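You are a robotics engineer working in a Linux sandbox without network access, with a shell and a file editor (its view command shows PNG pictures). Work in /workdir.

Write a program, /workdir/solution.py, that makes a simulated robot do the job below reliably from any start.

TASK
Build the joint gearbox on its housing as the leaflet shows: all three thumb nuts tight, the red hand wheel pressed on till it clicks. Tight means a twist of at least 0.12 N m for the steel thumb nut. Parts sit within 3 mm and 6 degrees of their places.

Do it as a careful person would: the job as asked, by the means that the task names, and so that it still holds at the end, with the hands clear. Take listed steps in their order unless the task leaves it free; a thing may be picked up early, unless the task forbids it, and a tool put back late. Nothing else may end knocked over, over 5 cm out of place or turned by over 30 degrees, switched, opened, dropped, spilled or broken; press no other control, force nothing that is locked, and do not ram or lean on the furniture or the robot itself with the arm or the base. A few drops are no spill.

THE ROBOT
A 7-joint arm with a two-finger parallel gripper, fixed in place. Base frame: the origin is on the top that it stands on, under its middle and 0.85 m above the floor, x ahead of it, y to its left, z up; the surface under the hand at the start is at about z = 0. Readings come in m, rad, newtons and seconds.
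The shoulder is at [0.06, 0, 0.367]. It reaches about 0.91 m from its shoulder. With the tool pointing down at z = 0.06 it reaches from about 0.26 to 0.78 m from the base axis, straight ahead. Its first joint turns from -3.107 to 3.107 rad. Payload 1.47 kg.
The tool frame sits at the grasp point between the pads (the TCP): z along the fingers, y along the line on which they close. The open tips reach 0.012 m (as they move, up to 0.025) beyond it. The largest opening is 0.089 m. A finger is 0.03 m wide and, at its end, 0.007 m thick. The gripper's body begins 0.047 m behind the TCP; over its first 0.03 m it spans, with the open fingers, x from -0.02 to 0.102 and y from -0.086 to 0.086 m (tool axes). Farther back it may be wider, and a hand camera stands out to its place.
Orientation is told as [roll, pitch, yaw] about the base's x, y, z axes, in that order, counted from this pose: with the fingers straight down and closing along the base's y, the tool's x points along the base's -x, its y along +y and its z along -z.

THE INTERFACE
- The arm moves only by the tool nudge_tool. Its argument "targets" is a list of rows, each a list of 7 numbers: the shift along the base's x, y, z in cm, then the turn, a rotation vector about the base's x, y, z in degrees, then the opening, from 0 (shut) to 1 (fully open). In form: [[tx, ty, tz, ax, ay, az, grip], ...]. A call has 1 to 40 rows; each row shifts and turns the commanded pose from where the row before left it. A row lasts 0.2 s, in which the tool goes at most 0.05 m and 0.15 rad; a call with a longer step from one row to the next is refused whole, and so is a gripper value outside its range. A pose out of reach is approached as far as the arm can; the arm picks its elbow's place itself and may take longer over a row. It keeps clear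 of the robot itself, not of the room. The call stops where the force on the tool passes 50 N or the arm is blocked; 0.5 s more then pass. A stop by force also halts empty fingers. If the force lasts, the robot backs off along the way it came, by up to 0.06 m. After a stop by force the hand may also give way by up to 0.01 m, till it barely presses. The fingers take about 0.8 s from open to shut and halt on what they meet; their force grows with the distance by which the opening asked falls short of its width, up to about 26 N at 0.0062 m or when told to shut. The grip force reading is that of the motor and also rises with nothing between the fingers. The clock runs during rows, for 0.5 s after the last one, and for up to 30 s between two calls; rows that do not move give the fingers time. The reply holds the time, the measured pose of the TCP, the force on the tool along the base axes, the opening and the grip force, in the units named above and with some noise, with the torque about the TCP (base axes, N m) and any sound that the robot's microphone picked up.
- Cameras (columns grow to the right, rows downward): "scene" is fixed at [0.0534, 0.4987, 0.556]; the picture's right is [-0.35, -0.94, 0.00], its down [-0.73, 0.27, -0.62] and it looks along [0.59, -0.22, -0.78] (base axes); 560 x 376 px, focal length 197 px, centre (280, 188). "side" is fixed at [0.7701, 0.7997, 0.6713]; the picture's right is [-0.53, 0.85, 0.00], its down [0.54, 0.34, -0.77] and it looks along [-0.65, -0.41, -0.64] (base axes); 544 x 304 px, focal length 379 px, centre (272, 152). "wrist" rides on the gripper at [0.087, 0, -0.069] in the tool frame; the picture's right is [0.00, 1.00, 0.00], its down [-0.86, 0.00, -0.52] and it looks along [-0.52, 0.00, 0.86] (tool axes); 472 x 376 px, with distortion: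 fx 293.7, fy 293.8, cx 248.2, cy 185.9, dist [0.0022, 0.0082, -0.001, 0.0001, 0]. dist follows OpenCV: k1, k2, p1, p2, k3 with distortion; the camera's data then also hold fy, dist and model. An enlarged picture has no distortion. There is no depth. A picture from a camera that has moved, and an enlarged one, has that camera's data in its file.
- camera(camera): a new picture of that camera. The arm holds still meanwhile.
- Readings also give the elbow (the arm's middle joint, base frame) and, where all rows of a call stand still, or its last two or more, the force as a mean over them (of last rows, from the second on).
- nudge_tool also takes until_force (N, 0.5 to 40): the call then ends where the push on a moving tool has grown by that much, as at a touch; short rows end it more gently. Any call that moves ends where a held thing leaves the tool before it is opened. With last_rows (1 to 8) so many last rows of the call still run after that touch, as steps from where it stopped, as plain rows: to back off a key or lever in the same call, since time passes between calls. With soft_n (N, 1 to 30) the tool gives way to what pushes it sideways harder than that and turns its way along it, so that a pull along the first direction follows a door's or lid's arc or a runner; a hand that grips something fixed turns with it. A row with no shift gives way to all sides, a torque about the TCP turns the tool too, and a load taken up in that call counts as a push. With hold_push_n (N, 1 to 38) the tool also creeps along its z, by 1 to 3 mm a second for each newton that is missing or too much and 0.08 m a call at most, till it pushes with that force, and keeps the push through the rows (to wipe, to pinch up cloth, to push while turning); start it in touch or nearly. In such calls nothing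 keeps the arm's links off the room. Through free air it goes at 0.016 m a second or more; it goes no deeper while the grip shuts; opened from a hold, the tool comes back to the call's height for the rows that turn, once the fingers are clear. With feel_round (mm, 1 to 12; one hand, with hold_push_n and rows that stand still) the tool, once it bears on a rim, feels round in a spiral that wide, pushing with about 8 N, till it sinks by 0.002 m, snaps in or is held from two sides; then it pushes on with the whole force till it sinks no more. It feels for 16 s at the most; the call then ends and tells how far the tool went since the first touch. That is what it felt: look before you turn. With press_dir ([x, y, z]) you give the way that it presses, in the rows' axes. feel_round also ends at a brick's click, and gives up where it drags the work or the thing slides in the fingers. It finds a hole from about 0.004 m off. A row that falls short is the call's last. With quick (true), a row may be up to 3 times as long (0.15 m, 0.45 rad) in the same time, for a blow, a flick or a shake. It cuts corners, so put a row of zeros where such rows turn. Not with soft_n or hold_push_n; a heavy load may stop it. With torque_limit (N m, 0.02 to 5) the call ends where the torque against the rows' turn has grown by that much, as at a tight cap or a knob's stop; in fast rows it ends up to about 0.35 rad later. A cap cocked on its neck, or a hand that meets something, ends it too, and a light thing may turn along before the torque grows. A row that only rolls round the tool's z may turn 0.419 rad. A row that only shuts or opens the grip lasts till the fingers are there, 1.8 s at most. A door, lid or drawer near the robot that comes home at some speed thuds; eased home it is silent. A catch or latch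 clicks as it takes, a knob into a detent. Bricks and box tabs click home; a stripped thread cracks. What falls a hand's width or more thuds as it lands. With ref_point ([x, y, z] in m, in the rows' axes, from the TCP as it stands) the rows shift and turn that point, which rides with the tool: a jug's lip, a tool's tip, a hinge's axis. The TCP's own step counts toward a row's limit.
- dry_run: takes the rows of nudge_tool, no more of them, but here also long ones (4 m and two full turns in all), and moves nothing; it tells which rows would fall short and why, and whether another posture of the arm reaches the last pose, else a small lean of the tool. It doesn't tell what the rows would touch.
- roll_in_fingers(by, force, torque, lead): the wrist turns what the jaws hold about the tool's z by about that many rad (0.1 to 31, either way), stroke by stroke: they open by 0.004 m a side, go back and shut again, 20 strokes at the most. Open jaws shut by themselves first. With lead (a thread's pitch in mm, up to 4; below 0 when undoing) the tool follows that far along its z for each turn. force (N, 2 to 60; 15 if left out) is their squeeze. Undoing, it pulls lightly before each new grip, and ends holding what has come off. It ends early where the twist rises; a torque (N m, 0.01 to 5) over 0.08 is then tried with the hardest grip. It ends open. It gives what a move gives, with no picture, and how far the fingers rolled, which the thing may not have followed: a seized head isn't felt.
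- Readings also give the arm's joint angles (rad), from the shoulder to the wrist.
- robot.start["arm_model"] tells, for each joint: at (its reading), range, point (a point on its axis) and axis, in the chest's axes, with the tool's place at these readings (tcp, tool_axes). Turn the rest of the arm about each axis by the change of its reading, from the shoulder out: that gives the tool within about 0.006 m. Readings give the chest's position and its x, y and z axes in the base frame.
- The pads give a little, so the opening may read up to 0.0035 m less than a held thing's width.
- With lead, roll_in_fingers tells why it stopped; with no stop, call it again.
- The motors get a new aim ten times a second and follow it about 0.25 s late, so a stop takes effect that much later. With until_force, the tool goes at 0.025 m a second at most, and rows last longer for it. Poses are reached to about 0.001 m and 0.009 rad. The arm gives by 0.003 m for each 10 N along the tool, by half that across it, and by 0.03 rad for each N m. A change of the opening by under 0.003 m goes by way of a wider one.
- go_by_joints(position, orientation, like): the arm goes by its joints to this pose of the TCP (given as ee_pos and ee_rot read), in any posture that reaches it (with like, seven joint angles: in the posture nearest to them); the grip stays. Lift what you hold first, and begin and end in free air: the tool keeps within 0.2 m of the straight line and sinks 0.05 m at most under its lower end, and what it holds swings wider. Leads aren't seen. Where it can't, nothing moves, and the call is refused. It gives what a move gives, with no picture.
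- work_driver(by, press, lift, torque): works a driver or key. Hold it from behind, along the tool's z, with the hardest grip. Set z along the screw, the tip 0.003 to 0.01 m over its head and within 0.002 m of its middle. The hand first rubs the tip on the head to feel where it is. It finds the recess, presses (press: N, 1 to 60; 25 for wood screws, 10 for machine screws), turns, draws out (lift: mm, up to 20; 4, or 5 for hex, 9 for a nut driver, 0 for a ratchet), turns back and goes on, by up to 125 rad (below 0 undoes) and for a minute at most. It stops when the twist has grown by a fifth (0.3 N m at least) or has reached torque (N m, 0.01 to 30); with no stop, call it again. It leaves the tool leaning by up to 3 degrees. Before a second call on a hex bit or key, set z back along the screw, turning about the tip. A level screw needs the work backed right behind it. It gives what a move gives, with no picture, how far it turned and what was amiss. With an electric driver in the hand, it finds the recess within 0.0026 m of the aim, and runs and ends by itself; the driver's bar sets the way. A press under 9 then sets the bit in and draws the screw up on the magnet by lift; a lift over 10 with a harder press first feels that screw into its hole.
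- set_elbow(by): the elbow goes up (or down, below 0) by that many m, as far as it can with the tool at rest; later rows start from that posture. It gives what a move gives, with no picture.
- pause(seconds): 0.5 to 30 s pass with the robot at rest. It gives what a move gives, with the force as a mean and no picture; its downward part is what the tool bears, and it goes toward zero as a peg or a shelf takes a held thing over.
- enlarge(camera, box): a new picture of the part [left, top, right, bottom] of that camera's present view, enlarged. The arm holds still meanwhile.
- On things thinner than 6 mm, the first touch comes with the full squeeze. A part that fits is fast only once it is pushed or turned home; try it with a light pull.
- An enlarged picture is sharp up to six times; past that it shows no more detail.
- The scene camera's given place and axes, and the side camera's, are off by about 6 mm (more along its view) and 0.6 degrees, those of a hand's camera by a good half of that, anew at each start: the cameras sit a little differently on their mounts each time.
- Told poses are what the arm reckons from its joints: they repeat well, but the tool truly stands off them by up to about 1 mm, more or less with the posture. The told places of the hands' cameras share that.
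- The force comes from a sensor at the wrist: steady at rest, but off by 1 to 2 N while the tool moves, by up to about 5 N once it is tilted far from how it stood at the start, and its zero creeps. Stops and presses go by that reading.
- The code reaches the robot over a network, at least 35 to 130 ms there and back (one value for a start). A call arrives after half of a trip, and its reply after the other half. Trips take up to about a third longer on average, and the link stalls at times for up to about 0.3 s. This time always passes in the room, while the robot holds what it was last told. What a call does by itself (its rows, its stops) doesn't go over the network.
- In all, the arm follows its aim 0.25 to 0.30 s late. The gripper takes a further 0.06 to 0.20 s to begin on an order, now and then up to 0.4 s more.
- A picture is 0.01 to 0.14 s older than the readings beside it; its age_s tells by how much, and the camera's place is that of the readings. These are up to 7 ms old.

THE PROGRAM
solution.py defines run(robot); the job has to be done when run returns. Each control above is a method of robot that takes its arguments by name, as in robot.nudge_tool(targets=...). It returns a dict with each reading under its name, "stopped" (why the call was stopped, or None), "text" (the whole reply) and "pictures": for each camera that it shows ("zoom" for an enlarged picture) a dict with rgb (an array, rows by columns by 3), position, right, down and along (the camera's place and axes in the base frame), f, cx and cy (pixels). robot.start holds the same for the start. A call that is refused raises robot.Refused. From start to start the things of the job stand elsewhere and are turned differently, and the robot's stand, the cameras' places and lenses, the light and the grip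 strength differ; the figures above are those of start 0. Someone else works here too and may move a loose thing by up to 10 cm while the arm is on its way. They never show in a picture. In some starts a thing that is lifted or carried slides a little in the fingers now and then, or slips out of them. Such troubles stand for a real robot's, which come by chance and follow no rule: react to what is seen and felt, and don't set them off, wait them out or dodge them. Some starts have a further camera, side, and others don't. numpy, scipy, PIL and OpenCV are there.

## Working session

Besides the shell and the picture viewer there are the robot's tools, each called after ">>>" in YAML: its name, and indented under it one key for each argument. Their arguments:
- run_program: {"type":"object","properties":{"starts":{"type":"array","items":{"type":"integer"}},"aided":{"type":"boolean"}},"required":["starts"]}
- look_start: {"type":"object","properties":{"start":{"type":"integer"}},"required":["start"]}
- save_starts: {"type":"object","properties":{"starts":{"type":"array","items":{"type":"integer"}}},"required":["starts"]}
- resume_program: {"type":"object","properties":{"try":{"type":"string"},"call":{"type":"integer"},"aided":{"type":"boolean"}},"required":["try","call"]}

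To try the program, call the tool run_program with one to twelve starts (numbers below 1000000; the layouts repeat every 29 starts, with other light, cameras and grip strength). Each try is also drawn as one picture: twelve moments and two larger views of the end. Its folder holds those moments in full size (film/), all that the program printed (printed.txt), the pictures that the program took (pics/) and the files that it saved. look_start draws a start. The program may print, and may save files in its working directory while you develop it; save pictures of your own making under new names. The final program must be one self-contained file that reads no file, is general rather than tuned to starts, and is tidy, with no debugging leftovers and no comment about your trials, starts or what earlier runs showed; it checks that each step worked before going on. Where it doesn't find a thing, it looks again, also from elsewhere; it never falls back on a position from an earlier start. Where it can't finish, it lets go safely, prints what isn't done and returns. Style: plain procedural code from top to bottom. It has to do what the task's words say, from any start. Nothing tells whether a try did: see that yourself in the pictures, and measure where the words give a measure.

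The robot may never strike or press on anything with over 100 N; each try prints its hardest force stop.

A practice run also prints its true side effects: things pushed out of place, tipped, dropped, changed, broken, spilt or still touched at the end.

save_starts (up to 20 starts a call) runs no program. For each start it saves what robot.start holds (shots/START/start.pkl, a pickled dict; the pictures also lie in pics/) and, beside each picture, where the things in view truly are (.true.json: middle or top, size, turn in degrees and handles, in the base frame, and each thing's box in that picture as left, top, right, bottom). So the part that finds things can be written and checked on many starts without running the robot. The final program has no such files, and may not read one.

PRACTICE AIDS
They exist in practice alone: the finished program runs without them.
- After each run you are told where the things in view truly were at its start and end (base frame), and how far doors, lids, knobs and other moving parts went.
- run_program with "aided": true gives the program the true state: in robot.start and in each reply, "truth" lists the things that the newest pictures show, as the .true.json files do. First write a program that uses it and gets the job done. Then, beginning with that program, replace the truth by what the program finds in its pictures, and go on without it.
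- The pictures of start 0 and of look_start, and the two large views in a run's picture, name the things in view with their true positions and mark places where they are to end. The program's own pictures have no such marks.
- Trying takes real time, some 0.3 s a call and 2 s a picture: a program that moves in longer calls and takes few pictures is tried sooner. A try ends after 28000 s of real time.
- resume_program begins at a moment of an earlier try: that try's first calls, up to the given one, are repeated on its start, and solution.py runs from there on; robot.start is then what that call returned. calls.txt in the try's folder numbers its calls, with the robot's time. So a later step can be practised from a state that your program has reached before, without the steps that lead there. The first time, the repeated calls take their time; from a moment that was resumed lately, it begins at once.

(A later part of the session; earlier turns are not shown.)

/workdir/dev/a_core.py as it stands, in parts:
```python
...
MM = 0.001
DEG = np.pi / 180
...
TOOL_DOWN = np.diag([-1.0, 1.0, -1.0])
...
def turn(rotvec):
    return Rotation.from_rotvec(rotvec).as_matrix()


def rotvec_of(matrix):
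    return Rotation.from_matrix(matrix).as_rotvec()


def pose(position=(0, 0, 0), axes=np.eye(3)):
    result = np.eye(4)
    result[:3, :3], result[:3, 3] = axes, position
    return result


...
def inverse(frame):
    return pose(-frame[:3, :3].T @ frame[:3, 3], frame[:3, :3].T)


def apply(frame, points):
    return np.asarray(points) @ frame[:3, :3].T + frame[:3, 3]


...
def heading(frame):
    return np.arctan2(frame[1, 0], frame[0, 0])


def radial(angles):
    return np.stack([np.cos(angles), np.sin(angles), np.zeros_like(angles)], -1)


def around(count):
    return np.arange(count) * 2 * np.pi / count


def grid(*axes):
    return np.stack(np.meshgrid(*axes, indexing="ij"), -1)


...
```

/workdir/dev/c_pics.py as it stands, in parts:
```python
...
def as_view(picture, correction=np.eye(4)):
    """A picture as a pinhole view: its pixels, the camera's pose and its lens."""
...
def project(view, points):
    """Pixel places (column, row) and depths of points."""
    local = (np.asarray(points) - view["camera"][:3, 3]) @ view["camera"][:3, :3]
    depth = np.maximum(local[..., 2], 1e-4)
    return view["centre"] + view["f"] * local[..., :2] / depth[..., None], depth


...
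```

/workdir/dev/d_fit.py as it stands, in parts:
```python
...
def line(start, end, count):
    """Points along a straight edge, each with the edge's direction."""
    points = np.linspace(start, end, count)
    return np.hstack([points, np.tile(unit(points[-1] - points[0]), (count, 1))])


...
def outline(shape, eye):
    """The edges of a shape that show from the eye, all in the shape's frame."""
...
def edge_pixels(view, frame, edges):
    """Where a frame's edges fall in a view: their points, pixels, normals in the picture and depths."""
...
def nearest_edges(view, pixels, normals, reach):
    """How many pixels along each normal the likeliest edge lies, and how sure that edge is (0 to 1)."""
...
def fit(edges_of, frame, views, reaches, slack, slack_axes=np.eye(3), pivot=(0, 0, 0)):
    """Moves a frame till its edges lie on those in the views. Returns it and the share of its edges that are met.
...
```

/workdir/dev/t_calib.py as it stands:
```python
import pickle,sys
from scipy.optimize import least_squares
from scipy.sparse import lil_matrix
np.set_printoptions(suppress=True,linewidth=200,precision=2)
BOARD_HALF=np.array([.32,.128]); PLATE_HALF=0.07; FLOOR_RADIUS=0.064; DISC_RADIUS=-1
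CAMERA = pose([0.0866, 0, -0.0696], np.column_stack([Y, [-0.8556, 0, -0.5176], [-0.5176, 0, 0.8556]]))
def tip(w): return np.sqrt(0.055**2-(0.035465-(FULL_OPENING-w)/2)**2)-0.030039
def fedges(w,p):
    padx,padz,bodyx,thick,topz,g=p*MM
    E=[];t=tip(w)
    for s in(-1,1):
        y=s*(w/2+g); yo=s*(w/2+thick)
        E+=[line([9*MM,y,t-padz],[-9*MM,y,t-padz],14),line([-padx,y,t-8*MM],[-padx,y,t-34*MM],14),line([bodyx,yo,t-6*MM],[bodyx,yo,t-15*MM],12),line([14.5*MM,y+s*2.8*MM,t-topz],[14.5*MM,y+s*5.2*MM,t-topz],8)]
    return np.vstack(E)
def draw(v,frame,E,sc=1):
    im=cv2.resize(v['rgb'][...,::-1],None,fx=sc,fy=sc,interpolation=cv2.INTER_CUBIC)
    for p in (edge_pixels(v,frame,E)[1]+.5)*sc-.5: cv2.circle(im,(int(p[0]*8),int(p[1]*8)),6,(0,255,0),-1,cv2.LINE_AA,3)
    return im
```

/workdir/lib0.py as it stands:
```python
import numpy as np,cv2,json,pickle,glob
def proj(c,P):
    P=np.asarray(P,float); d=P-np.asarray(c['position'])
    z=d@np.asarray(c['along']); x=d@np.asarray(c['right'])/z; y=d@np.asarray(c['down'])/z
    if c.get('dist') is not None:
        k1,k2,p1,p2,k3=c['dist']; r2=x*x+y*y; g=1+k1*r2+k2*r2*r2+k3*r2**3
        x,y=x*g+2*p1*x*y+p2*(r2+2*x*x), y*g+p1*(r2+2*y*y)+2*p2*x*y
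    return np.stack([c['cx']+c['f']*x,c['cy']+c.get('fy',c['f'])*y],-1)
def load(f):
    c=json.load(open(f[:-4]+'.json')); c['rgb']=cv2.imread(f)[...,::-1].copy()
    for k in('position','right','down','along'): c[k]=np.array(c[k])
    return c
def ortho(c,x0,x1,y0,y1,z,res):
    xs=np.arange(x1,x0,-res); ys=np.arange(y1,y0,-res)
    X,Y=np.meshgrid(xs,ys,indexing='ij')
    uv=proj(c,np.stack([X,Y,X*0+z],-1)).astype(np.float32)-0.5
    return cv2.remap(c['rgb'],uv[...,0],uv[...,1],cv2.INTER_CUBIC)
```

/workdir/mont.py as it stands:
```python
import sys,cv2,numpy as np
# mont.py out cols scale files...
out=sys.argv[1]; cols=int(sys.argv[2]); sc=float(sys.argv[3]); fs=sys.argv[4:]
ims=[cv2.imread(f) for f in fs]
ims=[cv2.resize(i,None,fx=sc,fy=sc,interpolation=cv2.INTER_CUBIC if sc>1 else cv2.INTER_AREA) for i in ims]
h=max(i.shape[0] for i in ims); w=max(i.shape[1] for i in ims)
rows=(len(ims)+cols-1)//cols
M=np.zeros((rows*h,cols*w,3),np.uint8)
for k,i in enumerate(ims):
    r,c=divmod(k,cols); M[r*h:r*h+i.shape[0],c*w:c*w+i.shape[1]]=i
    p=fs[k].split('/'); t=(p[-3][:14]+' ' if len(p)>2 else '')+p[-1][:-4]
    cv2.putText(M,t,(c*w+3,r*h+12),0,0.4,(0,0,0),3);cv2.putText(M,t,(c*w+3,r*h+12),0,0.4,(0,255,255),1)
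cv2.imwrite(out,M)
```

View /tmp/m.png

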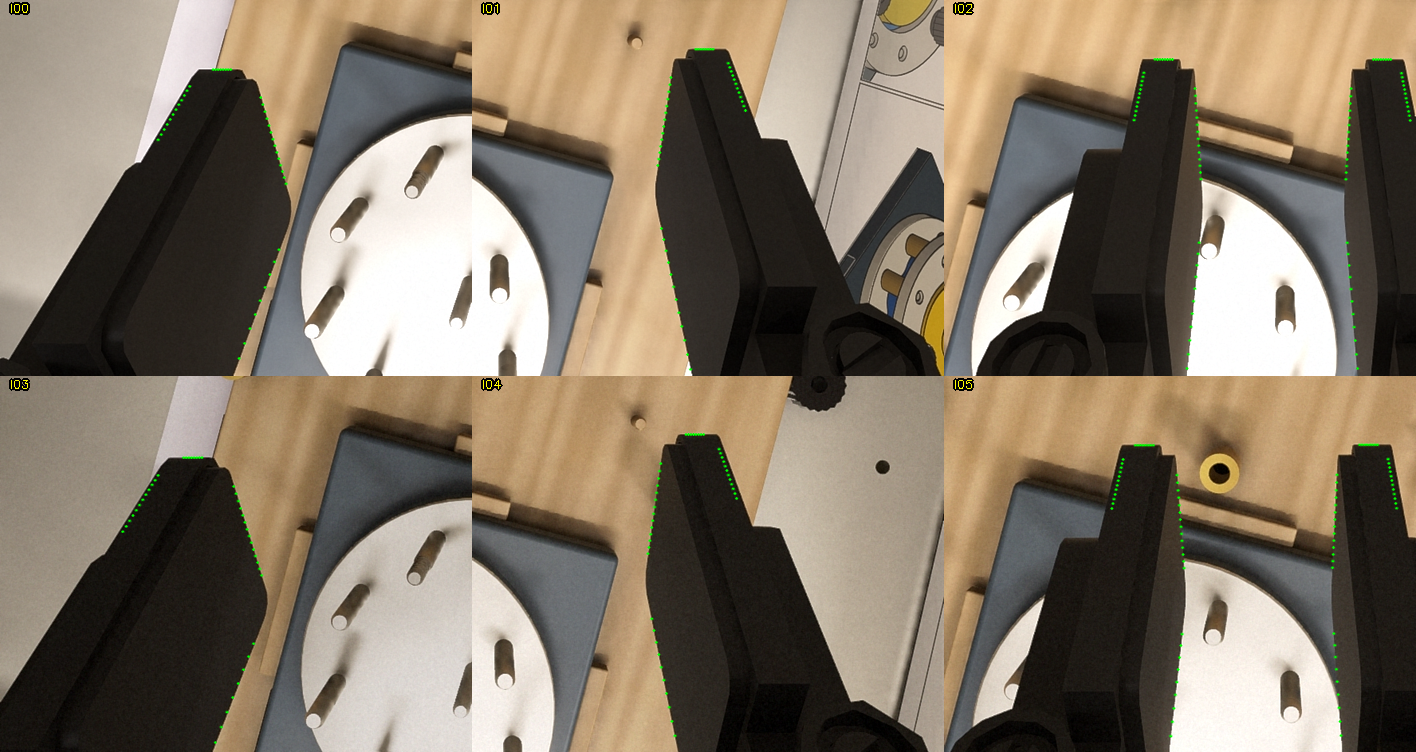

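```bash
cd /workdir; cat >> dev/t_calib.py <<'E'
def hshape(p):
    R,fz,pr,ph,sh,ch,r,cr,fr,half,pz=p*MM
    rounds=[(0,0,fr,fz-0.003,fz)]; mouths=[]
    for k,(x,y,_) in enumerate(R*radial(around(9))):
        if k%3: rounds.append((x,y,r,fz,fz+ph-MM)); mouths.append((x,y,r-MM,fz+ph))
        else: rounds+=[(x,y,r,fz,fz+0.024),(x,y,2.8*MM,fz+0.024,fz+sh-MM)]; mouths.append((x,y,2*MM,fz+sh))
    rounds.append((0,0,cr,fz,fz+ch-MM)); mouths.append((0,0,cr-MM*.7,fz+ch))
    return dict(rounds=rounds,mouths=mouths)
def hedges(p,f,v):
    return outline(hshape(p),apply(inverse(f),v['camera'][:3,3]))
def shapefit(build,x0,reaches,prior=None):
    """build(x)-> list of (view, frame, edges)"""
    x=np.array(x0,float)
    for reach in reaches:
        obs=[]
        for v,f,E in build(x):
            P,px,n,d=edge_pixels(v,f,E); o,s=nearest_edges(v,px,n,max(2,reach*v['f']/d.mean()))
            obs.append((px,n,o*d/v['f']/MM,s,d/v['f']/MM))
        J=[]
        for k in range(len(x)):
            y=x.copy(); y[k]+=1e-3; col=[]
            for (v,f,E),(px,n,o,s,sc) in zip(build(y),obs):
                q=edge_pixels(v,f,E)[1]
                if len(q)!=len(px): q=q[cKDTree(q).query(px)[1]]
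                c=((q-px)*n).sum(1)*sc/1e-3; col.append(c*(np.abs(c)<10))
            J.append(np.concatenate(col))
        J=np.array(J).T; r=np.concatenate([o[2] for o in obs]); s=np.concatenate([o[3] for o in obs]); st=np.zeros(len(x))
        W=np.diag(np.full(len(x),1e-2) if prior is None else prior)
        for i in range(5):
            w=s/(1+((r-J@st)/max(reach/MM/2,0.25))**2)**2; st=np.linalg.solve(J.T*w@J+W,J.T@(w*r)-W@(x-x0))
        x+=st
    print('median miss',np.median(np.abs(r[s>.5])).round(3))
    return x
def P6(x): return pose(x[:3]*MM,turn(x[3:6]*DEG))
E
cat > /tmp/t.py <<'E'
fp=np.array([15,1,16,7,1.3,0.]); hp=np.array([52,36,3,26,38,24,3,2.5,64,70,28.])
out={}
for k,s in enumerate((0,2,3,6,15)):
    D=pickle.load(open(f'runs/007_start{s}/calib.pkl','rb'))
    V=[dict(as_view(d[1]),camera=CAMERA,w=d[4]) for d in D[:6]]
    best=(None,0)
    for o in grid([-3,0,3],[-3,0,3],[-5,0,5]).reshape(-1,3):
        r=fit(lambda f,v:fedges(v['w'],fp),pose(CAMERA[:3,:3]@o*MM),V,np.array([3,2,1])*MM,[0.01]*3+[0.01]*3,pivot=CAMERA[:3,3])
        if r[1]>best[1]: best=r
    F,sc=fit(lambda f,v:fedges(v['w'],fp),best[0],V,np.array([1,.5,.5,.3])*MM,[0.01]*3+[0.1]*3)
    corr=lambda F:inverse(CAMERA)@inverse(F)@CAMERA
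    H=[as_view(d[1]) for d in D if d[0][0]=='housing']
    for h in H: nearest_edges(h,np.ones((1,2)),np.ones((1,2)),2)
    Hc=[dict(h,camera=h['camera']@corr(F)) for h in H]
    T=max((fit(lambda f,v:hedges(hp,f,v),pose([0.265,0.41,0],turn(Z*a*DEG)),Hc[::2],np.array([5,3,2,1])*MM,[.01,.01,.01,1e-6,1e-6,.1]) for a in(-4,0,4)),key=lambda r:r[1])[0]
    def build(x):
        F=P6(x[:6]); T=P6(np.array([x[6],x[7],0,0,0,x[8]])); Hc=[dict(h,camera=h['camera']@corr(F)) for h in H]
        return [(v,F,fedges(v['w'],x[9:15])) for v in V]+[(h,T,hedges(x[15:],T,h)) for h in Hc]
    x0=np.r_[F[:3,3]/MM,rotvec_of(F[:3,:3])/DEG,T[:2,3]/MM,heading(T)/DEG,fp,hp]; x0[16]+=T[2,3]/MM
    x=shapefit(build,x0,np.array([2,1.5,1,.7,.5,.5])*MM)
    print(s,x0[:6],x[:6],x[6:9],'\n   ',x[9:15],x[15:]); out[s]=x
    B=build(x)
    print('   per view',np.array([(fit(lambda f,v:hedges(x[15:],f,v),b[1],[b[0]],[MM,MM/2,MM/2],[.01]*3+[1e-6]*3)[0]-b[1])[:3,3]/MM for b in B[6:]]).std(0))
    if k<2: cv2.imwrite(f'/tmp/l{k:02d}.png',draw(*B[13+k],2))
pickle.dump(out,open('/tmp/ba.pkl','wb'))
E
rm /tmp/l??.png; time (cat dev/a_core.py dev/c_pics.py dev/d_fit.py dev/t_calib.py /tmp/t.py | python3 - ); python3 mont.py /tmp/m.png 2 1 /tmp/l??.png
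```

```text
median miss 0.124
0 [-2.78 -0.86  1.25 -0.26  0.65 -0.17] [-3.06 -0.76  0.95 -0.    0.34  0.09] [265.31 409.69  -0.01] 
    [14.56  0.94 15.78  6.82  0.61 -0.08] [51.68 38.38  3.   26.77 40.87 30.07  3.4   2.78 65.25 70.   28.  ]
   per view [0.08 0.1  0.08]
median miss 0.141
2 [ 1.43 -0.3   2.44  0.15 -0.08  0.06] [ 0.78 -0.33  2.74  0.1  -0.2  -0.21] [265.35 410.57  -0.15] 
    [14.41  1.32 15.94  6.91  0.73  0.01] [51.88 38.38  3.   26.64 40.82 29.94  3.42  2.8  65.45 70.   28.  ]
   per view [0.12 0.1  0.2 ]
median miss 0.145
3 [-1.56 -3.06 -2.25 -0.22  0.23 -0.31] [-1.91 -2.87 -2.08  0.26 -0.02  0.01] [263.97 410.49   0.03] 
    [14.72  1.2  15.66  6.94  1.    0.01] [51.71 38.58  3.   26.62 40.74 21.18  3.41  2.87 65.25 70.   28.  ]
   per view [0.15 0.11 0.17]
median miss 0.199
6 [ 0.68 -3.01 -0.47 -0.11  0.75  0.11] [ 0.14 -2.96 -0.76  0.01  0.56  0.18] [265.26 410.47  -0.01] 
    [14.48  0.67 15.82  6.83  0.34  0.02] [51.77 38.82  3.   26.47 40.64 29.64  3.39  2.77 65.24 70.   28.  ]
   per view [0.31 0.32 0.27]
median miss 0.145
15 [-1.35 -3.63  8.5  -0.35  0.26 -0.16] [-3.3  -3.53 10.96 -0.05  0.14 -0.09] [265.29 409.73  -0.33] 
    [12.96  3.68 17.39  6.98  1.06 -0.02] [52.09 37.01  3.   27.04 41.2  20.8   3.45  2.95 65.74 70.   28.  ]
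   per view [0.24 0.14 0.2 ]
real	0m52.700s
user	0m55.299s
sys	0m0.183s
```

View /tmp/m.png

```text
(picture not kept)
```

```bash
cd /workdir; cat > /tmp/t.py <<'E'
out=pickle.load(open('/tmp/ba.pkl','rb')); out[15][:6]=[-1.8,-3.55,8.5,-0.05,0.1,-0.1]
S=list(out); VV={};HH={}
corr=lambda F:inverse(CAMERA)@inverse(F)@CAMERA
for s in S:
    D=pickle.load(open(f'runs/007_start{s}/calib.pkl','rb'))
    VV[s]=[dict(as_view(d[1]),camera=CAMERA,w=d[4]) for d in D[:6]]
    HH[s]=[as_view(d[1]) for d in D if d[0][0]=='housing']
    for h in HH[s]: nearest_edges(h,np.ones((1,2)),np.ones((1,2)),2)
    print(np.mean([inverse(d[2])@as_view(d[1])['camera'] for d in D],0)[:3,2:].T.ravel()*1e3)
def build(x):
    B=[]
    for i,s in enumerate(S):
        y=x[17+10*i:27+10*i]; F=P6(y[:6]); T=P6(np.array([y[6],y[7],y[9],0,0,y[8]])); Hc=[dict(h,camera=h['camera']@corr(F)) for h in HH[s]]
        key=(s,y.tobytes(),x[:17].tobytes())
        if key not in cache: cache[key]=[(v,F,fedges(v['w'],x[:6])) for v in VV[s]]+[(h,T,hedges(x[6:17],T,h)) for h in Hc]
        B+=cache[key]
    return B
cache={}
x0=np.r_[out[0][9:],np.concatenate([np.r_[out[s][:9],0] for s in S])]
pr=np.full(len(x0),1e-2); pr[26::10]=10
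x=shapefit(build,x0,np.array([1,.7,.5,.5,.4])*MM,pr)
print(x[:6],x[6:17]); cal={}
for i,s in enumerate(S):
    y=x[17+10*i:27+10*i]; cal[s]=corr(P6(y[:6]))
    F,sc=fit(lambda f,v:fedges(v['w'],x[:6]),P6(y[:6]*[1,1,1,0,0,0]),VV[s],np.array([1,.5,.5,.3,.3])*MM,[0.01]*3+[0.1]*3)
    print(s,y,np.r_[F[:3,3]/MM,rotvec_of(F[:3,:3])/DEG]-y[:6],sc)
pickle.dump(cal,open('dev/cal007.pkl','wb'))
E
time (cat dev/a_core.py dev/c_pics.py dev/d_fit.py dev/t_calib.py /tmp/t.py | python3 - )
```

```text
[-517.03    0.21  855.97   86.72    0.11  -69.61]
[-516.5     0.05  856.28   86.85    0.1   -69.51]
[-517.08   -0.21  855.94   86.7    -0.01  -69.51]
[-516.34    0.34  856.38   86.73   -0.05  -69.56]
[-517.35   -0.13  855.78   85.28   -0.08  -67.39]
median miss 0.15
[14.45  1.17 15.83  6.91  0.77  0.01] [51.83 38.2   3.   26.76 40.91 30.1   3.42  2.8  65.41 70.   28.  ]
0 [ -3.27  -0.76   1.3   -0.     0.34   0.09 265.3  409.69  -0.     0.04] [-0.06 -0.03  0.06 -0.11  0.42 -0.13] 0.9847635193504387
2 [  0.87  -0.33   2.64   0.1   -0.22  -0.2  265.35 410.56  -0.15   0.15] [-0.03  0.01 -0.03  0.03  0.38  0.23] 0.9892871694978715
3 [ -2.13  -2.88  -1.92   0.26   0.03  -0.   263.97 410.5    0.02   0.08] [ 0.03  0.   -0.25 -0.11  0.38  0.05] 0.9864071649632165
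6 [  0.15  -2.96  -0.47   0.01   0.47   0.2  265.28 410.45   0.     0.39] [-0.12 -0.05  0.22 -0.11  0.34 -0.08] 0.9777386855994554
15 [ -2.95  -3.49  10.41  -0.04   0.14  -0.11 265.31 409.73  -0.35  -0.66] [ 1.19 -0.02 -1.91 -0.05  0.34  0.23] 0.9832259161928715
real	0m45.905s
user	0m45.364s
sys	0m1.124s
```

```bash
cd /workdir; python3 - <<'E'
s=open('dev/t_calib.py').read()
s=s.replace("padx,padz,bodyx,thick,topz,g=p*MM","padx,padz,bodyx,thick,topz,g,toe,toe2,dz=p*MM")
s=s.replace("E=[];t=tip(w)","E=[];t=tip(w)+dz*(w-0.02)/0.07")
s=s.replace("[-padx,y,t-34*MM]","[-padx,y+s*toe,t-34*MM]").replace("line([9*MM,y,t-padz]","line([9*MM,y+s*toe2,t-padz]")
open('dev/t_calib.py','w').write(s)
E
cat > /tmp/t.py <<'E'
out=pickle.load(open('/tmp/ba.pkl','rb')); out[15][:6]=[-3,-3.55,10.5,-0.05,0.1,-0.1]
S=list(out); VV={};HH={};M={}
corr=lambda F,s:inverse(M[s])@inverse(F)@M[s]
for s in S:
    D=pickle.load(open(f'runs/007_start{s}/calib.pkl','rb'))
    m=np.mean([inverse(d[2])@as_view(d[1])['camera'] for d in D],0); M[s]=pose(m[:3,3],turn(rotvec_of(m[:3,:3])))
    VV[s]=[dict(as_view(d[1]),camera=M[s],w=d[4]) for d in D[:6]]
    HH[s]=[as_view(d[1]) for d in D if d[0][0]=='housing']
    for h in HH[s]: nearest_edges(h,np.ones((1,2)),np.ones((1,2)),2)
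def build(x):
    B=[]
    for i,s in enumerate(S):
        y=x[20+10*i:30+10*i]; F=P6(y[:6]); T=P6(np.array([y[6],y[7],y[9],0,0,y[8]])); Hc=[dict(h,camera=h['camera']@corr(F,s)) for h in HH[s]]
        key=(s,y.tobytes(),x[:20].tobytes())
        if key not in cache: cache[key]=[(v,F,fedges(v['w'],x[:9])) for v in VV[s]]+[(h,T,hedges(x[9:20],T,h)) for h in Hc]
        B+=cache[key]
    return B
cache={}
x0=np.r_[out[0][9:15],0,0,0,out[0][15:],np.concatenate([np.r_[out[s][:9],0] for s in S])]
pr=np.full(len(x0),1e-2); pr[29::10]=10
x=shapefit(build,x0,np.array([1,.7,.5,.5,.4])*MM,pr)
print(x[:9],x[9:20]); cal={}
for i,s in enumerate(S):
    y=x[20+10*i:30+10*i]; cal[s]=corr(P6(y[:6]),s)
    F,sc=fit(lambda f,v:fedges(v['w'],x[:9]),P6(y[:6]*[1,1,1,0,0,0]),VV[s],np.array([1,.5,.5,.3,.3])*MM,[0.01]*3+[0.1]*3)
    print(s,y,np.r_[F[:3,3]/MM,rotvec_of(F[:3,:3])/DEG]-y[:6],sc)
pickle.dump(cal,open('dev/cal007.pkl','wb'))
E
time (cat dev/a_core.py dev/c_pics.py dev/d_fit.py dev/t_calib.py /tmp/t.py | python3 - )
cat > /tmp/t.py <<'E'
import lib0
cal=pickle.load(open('dev/cal007.pkl','rb'))
def sh(rounds,mouths): return dict(rounds=np.array(rounds)*MM,mouths=np.array(mouths).reshape(-1,4)*MM)
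def disc(p):
    global DISC_RADIUS,DISC_LOBES
    R,l1,l2,l3,t,hr,H,br,pr,pc,pa=p; DISC_RADIUS=R*MM; DISC_LOBES=np.array([l1,l2,l3])*MM
    return sh([(0,0,R,0,t),(0,0,hr,t,H)],[(0,0,br,H)]+[(x,y,pr,t) for x,y,_ in pc*radial(around(4)+pa*DEG)])
def ring(p):
    R,r,t,pr,pc=p; return sh([(0,0,R,0,t)],[(0,0,r,t)]+[(x,y,pr,t) for x,y,_ in pc*radial(around(9))])
def flange(p):
    R,a,b,hr,H,br,pr,pc=p; return sh([(0,0,R,a,b),(0,0,hr,b,H)]+[(x,y,pr,0,a) for x,y,_ in pc*radial(around(4))],[(0,0,br,H)])
def shaft(p):
    e,R,h,r,H,c=p; return sh([(e,0,R,0,h),(0,0,r,h,H-c)],[(0,0,r-c,H)])
def bearing(p): return sh([(0,0,p[0],0,12)],[(0,0,r,12) for r in p[1:]])
def roller(p): return sh([(0,0,p[0],0,20)],[(0,0,p[1],20)])
def nut(p): return sh([(0,0,p[0],p[2],14)],[(0,0,p[1],14)])
k=0
def do(name,V,fn,p0,pos,yaws):
    global k
    ed=lambda p:(lambda f,v:outline(fn(p),apply(inverse(f),v['camera'][:3,3])))
    T,sc=max((fit(ed(p0),pose(pos,turn(Z*a*DEG)),V,np.array([4,2,1,1])*MM,[.01,.01,1e-6,1e-6,1e-6,.1]) for a in yaws),key=lambda r:r[1])
    def build(x):
        T=P6(np.array([x[0],x[1],pos[2]/MM,0,0,x[2]])); return [(v,T,ed(x[3:])(T,v)) for v in V]
    x=shapefit(build,np.r_[T[:2,3]/MM,heading(T)/DEG,p0],np.array([2.5,2,1.5,1,1,.7,.5,.5])*MM)
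    print(name,x[:3],x[3:]); 
    if k<12: cv2.imwrite(f'/tmp/l{k:02d}.png',draw(*build(x)[-1])); k+=1
for s in (0,3):
    D=pickle.load(open(f'runs/007_start{s}/calib.pkl','rb'))
    G=lambda n:[as_view(d[1],cal[s]) for d in D if d[0][0]==n]
    do('disc',G('disc'),disc,[44.5,-2.5,0,0,10,20,20,16,6.5,29,0],[.197,.265,.018],[20,42,65,87])
    do('ring',G('ring'),ring,[64,40,8,4,51.7],[.32,.175,.026],[0,10,20,30])
    do('flange',G('flange'),flange,[36,18,24,14,38,6.4,3.5,29],[.195,.155,.018],[0,45])
G=lambda *n:[as_view(lib0.load(f'runs/004_start0/pics/{i:03d}_zoom.png'),cal[0]) for i in n]
do('shaft',G(24,28),shaft,[2.5,10,12,6,53,1],[.389,.297,.018],range(0,360,45))
do('bearing',G(11),bearing,[16,14.5,12,10.3],[.283,.294,.018],[0])
do('roller',G(44),roller,[7,3.8],[.237,.543,.018],[0])
do('nut',G(38),nut,[10.7,3.2,4],[.21,.656,.018],[0])
E
rm /tmp/l??.png; time (cat dev/a_core.py dev/c_pics.py dev/d_fit.py dev/t_calib.py /tmp/t.py | python3 - ); python3 mont.py /tmp/m.png 4 1 /tmp/l??.png
```

```text
median miss 0.15
[14.3   0.89 16.07  6.89  0.31 -0.   -0.01  0.01 -0.15] [51.84 38.19  3.   26.76 40.91 30.11  3.42  2.8  65.42 70.   28.  ]
0 [ -3.31  -0.66   1.27   0.05   0.37   0.07 265.3  409.69  -0.04   0.  ] [-0.02 -0.   -0.   -0.16  0.1  -0.07] 0.9893438899156791
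2 [  0.93  -0.21   2.7    0.16  -0.25  -0.24 265.35 410.56  -0.2    0.18] [ 0.1   0.02 -0.04 -0.03  0.22  0.25] 0.9859055868645399
3 [ -2.16  -2.96  -1.92   0.22   0.04   0.02 263.97 410.5    0.06   0.05] [ 0.04  0.01 -0.26 -0.08  0.17  0.11] 0.9867675459584826
6 [  0.17  -2.91  -0.45   0.03   0.45   0.17 265.27 410.44  -0.03   0.4 ] [-0.09 -0.05  0.21 -0.1   0.28 -0.15] 0.9824656227460877
15 [ -2.98  -3.64  10.46  -0.12   0.15  -0.06 265.31 409.73  -0.28  -0.64] [-0.23 -0.02  0.16 -0.    0.05  0.26] 0.9847509690257158
median miss 0.08
disc [197.16 264.74  19.94] [44.56 -2.96 -0.26  0.04 10.42 20.46 20.4  16.12  7.01 29.42 -0.04]
median miss 0.094
ring [320.14 174.67  -0.04] [63.84 39.65  8.5   4.   51.88]
median miss 0.064
flange [195.21 154.63  -0.07] [35.93 18.34 26.39 13.97 38.32  6.28  3.53 29.37]
median miss 0.113
disc [196.26 265.51  20.02] [44.54 -2.95 -0.26  0.06 10.46 20.44 20.43 16.1   6.99 29.39  0.02]
median miss 0.083
ring [319.29 175.72   0.02] [63.86 39.67  8.4   4.   51.87]
median miss 0.058
flange [194.48 155.46  -0.  ] [35.91 18.57 26.61 13.96 38.54  6.28  3.53 29.46]
median miss 0.147
shaft [386.3  297.3  -43.56] [ 2.89  9.81 12.56  5.91 53.44  0.85]
median miss 0.019
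bearing [283.38 293.24  -0.  ] [14.39 14.4  11.93 11.93]
median miss 0.032
roller [236.88 542.94  -0.  ] [6.94 3.76]
median miss 0.131
nut [209.73 656.22   0.  ] [10.8   3.3   4.61]
real	0m44.765s
user	0m44.579s
sys	0m1.169s

real	0m4.282s
user	0m4.402s
sys	0m0.068s
```

View /tmp/m.png

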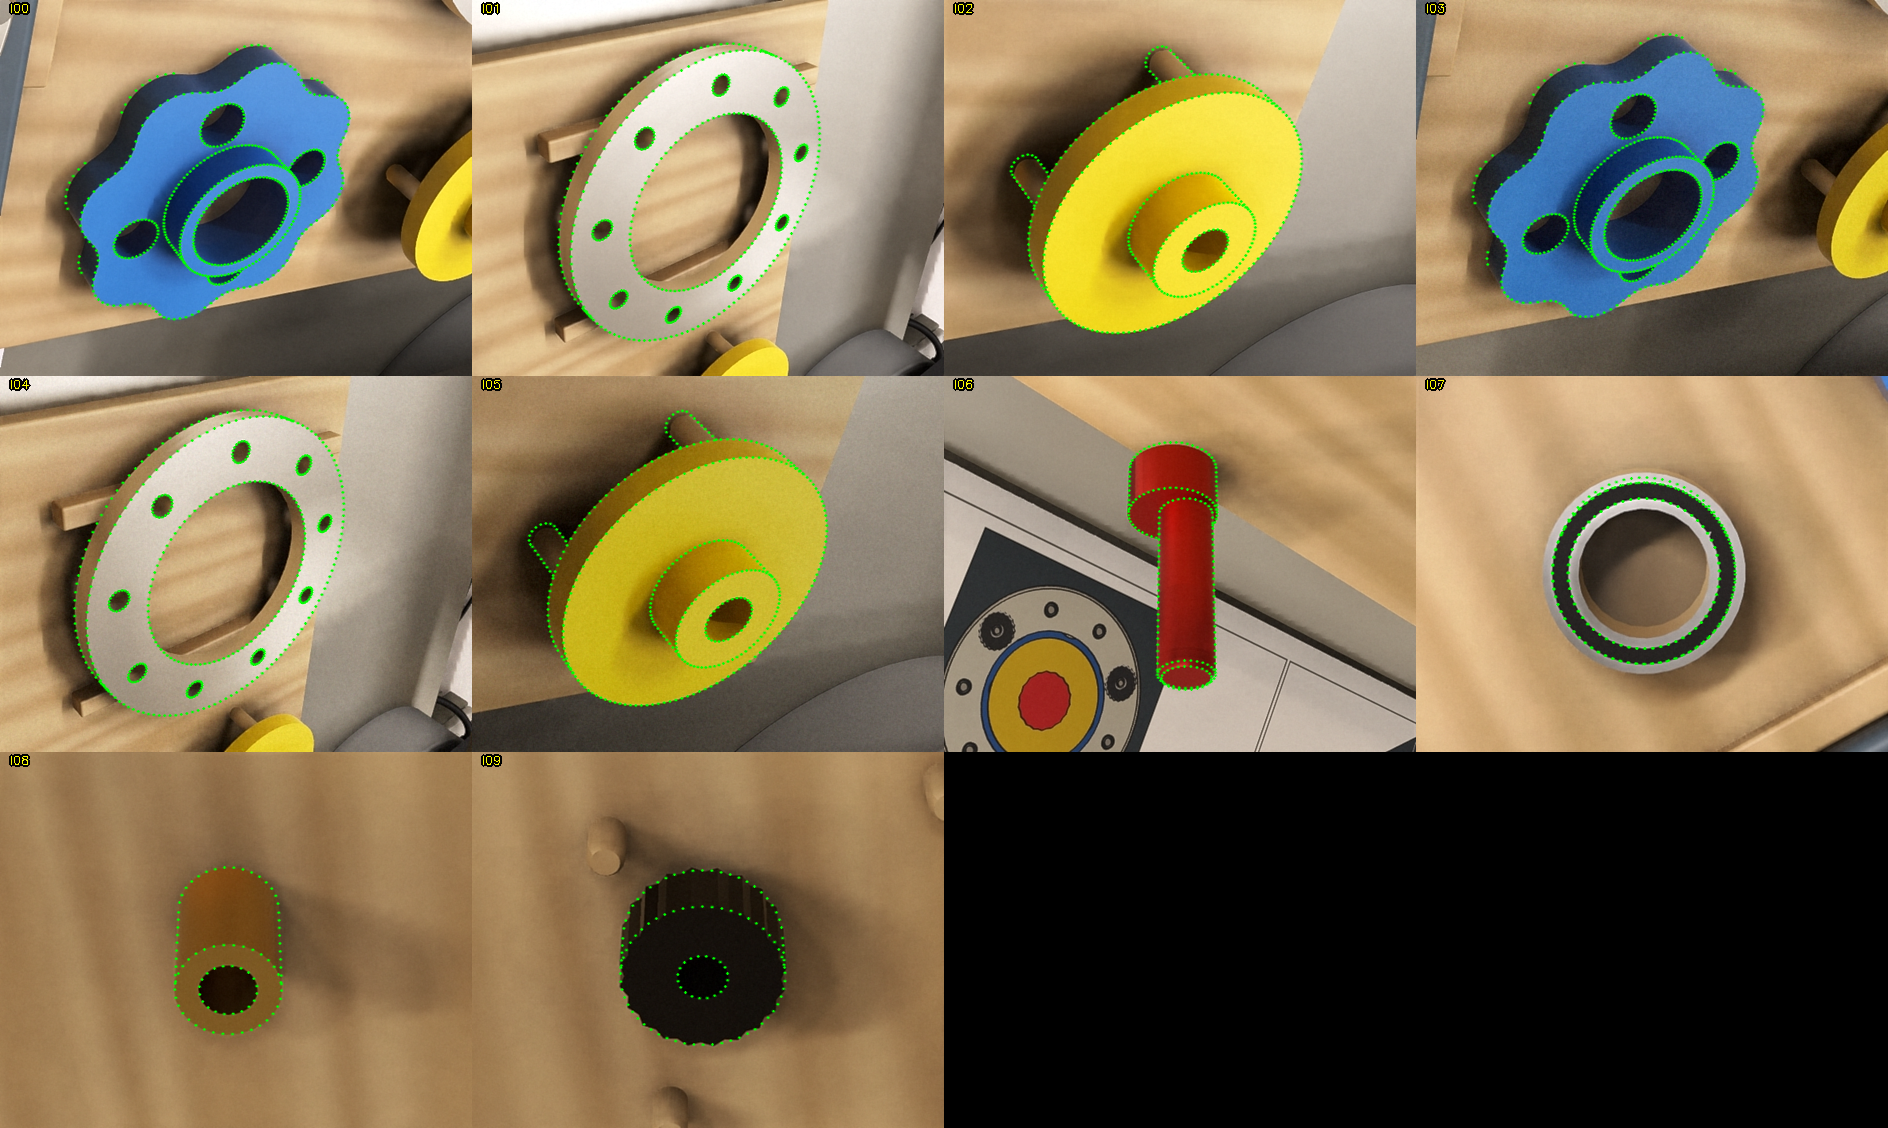

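```bash
cd /workdir
cat > /tmp/t.py <<'E'
import lib0,itertools
def box(im,v,F,b,col=(0,255,0),sc=1):
    b=np.array(b)*MM; C=np.array(list(itertools.product(*b.T))); px=(project(v,apply(F,C))[0]+.5)*sc
    for i in range(8):
        for j in (1,2,4):
            if not i&j: cv2.line(im,tuple(px[i].astype(int).tolist()),tuple(px[i|j].astype(int).tolist()),col,1)
B=[((-20,-48,-75),(20,48,-46)),((-38,-45,-160),(38,45,-75)),((-56,-18,-115),(-25,18,-70)),((70,-16,-100),(108,16,-62)),((30,-8,-135),(95,8,-85)),((-16,44.4,-28),(16,51.4,12)),((-12,44,-85),(12,86,-28))]
for k,(n,F) in enumerate((('030',pose([0.2809, 0.4694, 0.2487],turn(Z*0.349)@TOOL_DOWN)),('049',pose([0.2804, 0.4699, 0.2506],turn(Z*1.85)@TOOL_DOWN)))):
    v=as_view(lib0.load(f'runs/005_start0/pics/{n}_zoom.png')); im=cv2.resize((255*(v['rgb'][...,::-1]/255.)**.6).astype(np.uint8),None,fx=1.7,fy=1.7)
    v['centre']=v['centre']+[0,0]
    for b in B: box(im,v,F,b,sc=1.7)
    cv2.imwrite(f'/tmp/l{k:02d}.png',im)
for k,(s,c) in enumerate(((1,'scene'),(3,'side'),(8,'wrist'),(16,'scene'))):
    v=as_view(lib0.load(f'shots/{s}/pics/000_{c}.png')); im=cv2.resize((255*(v['rgb'][...,::-1]/255.)**.7).astype(np.uint8),None,fx=1.5,fy=1.5)
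    box(im,v,pose(),((-150,-125,75),(150,125,100)),sc=1.5); box(im,v,pose(),((-130,60,100),(-70,120,600)),sc=1.5);box(im,v,pose(),((0,-60,100),(120,60,367)),sc=1.5)
    cv2.imwrite(f'/tmp/l{k+2:02d}.png',im)
E
rm /tmp/l??.png; cat dev/a_core.py dev/c_pics.py dev/d_fit.py dev/t_calib.py /tmp/t.py | python3 - ; python3 mont.py /tmp/m.png 2 1 /tmp/l??.png
```

```text
(no output)
```

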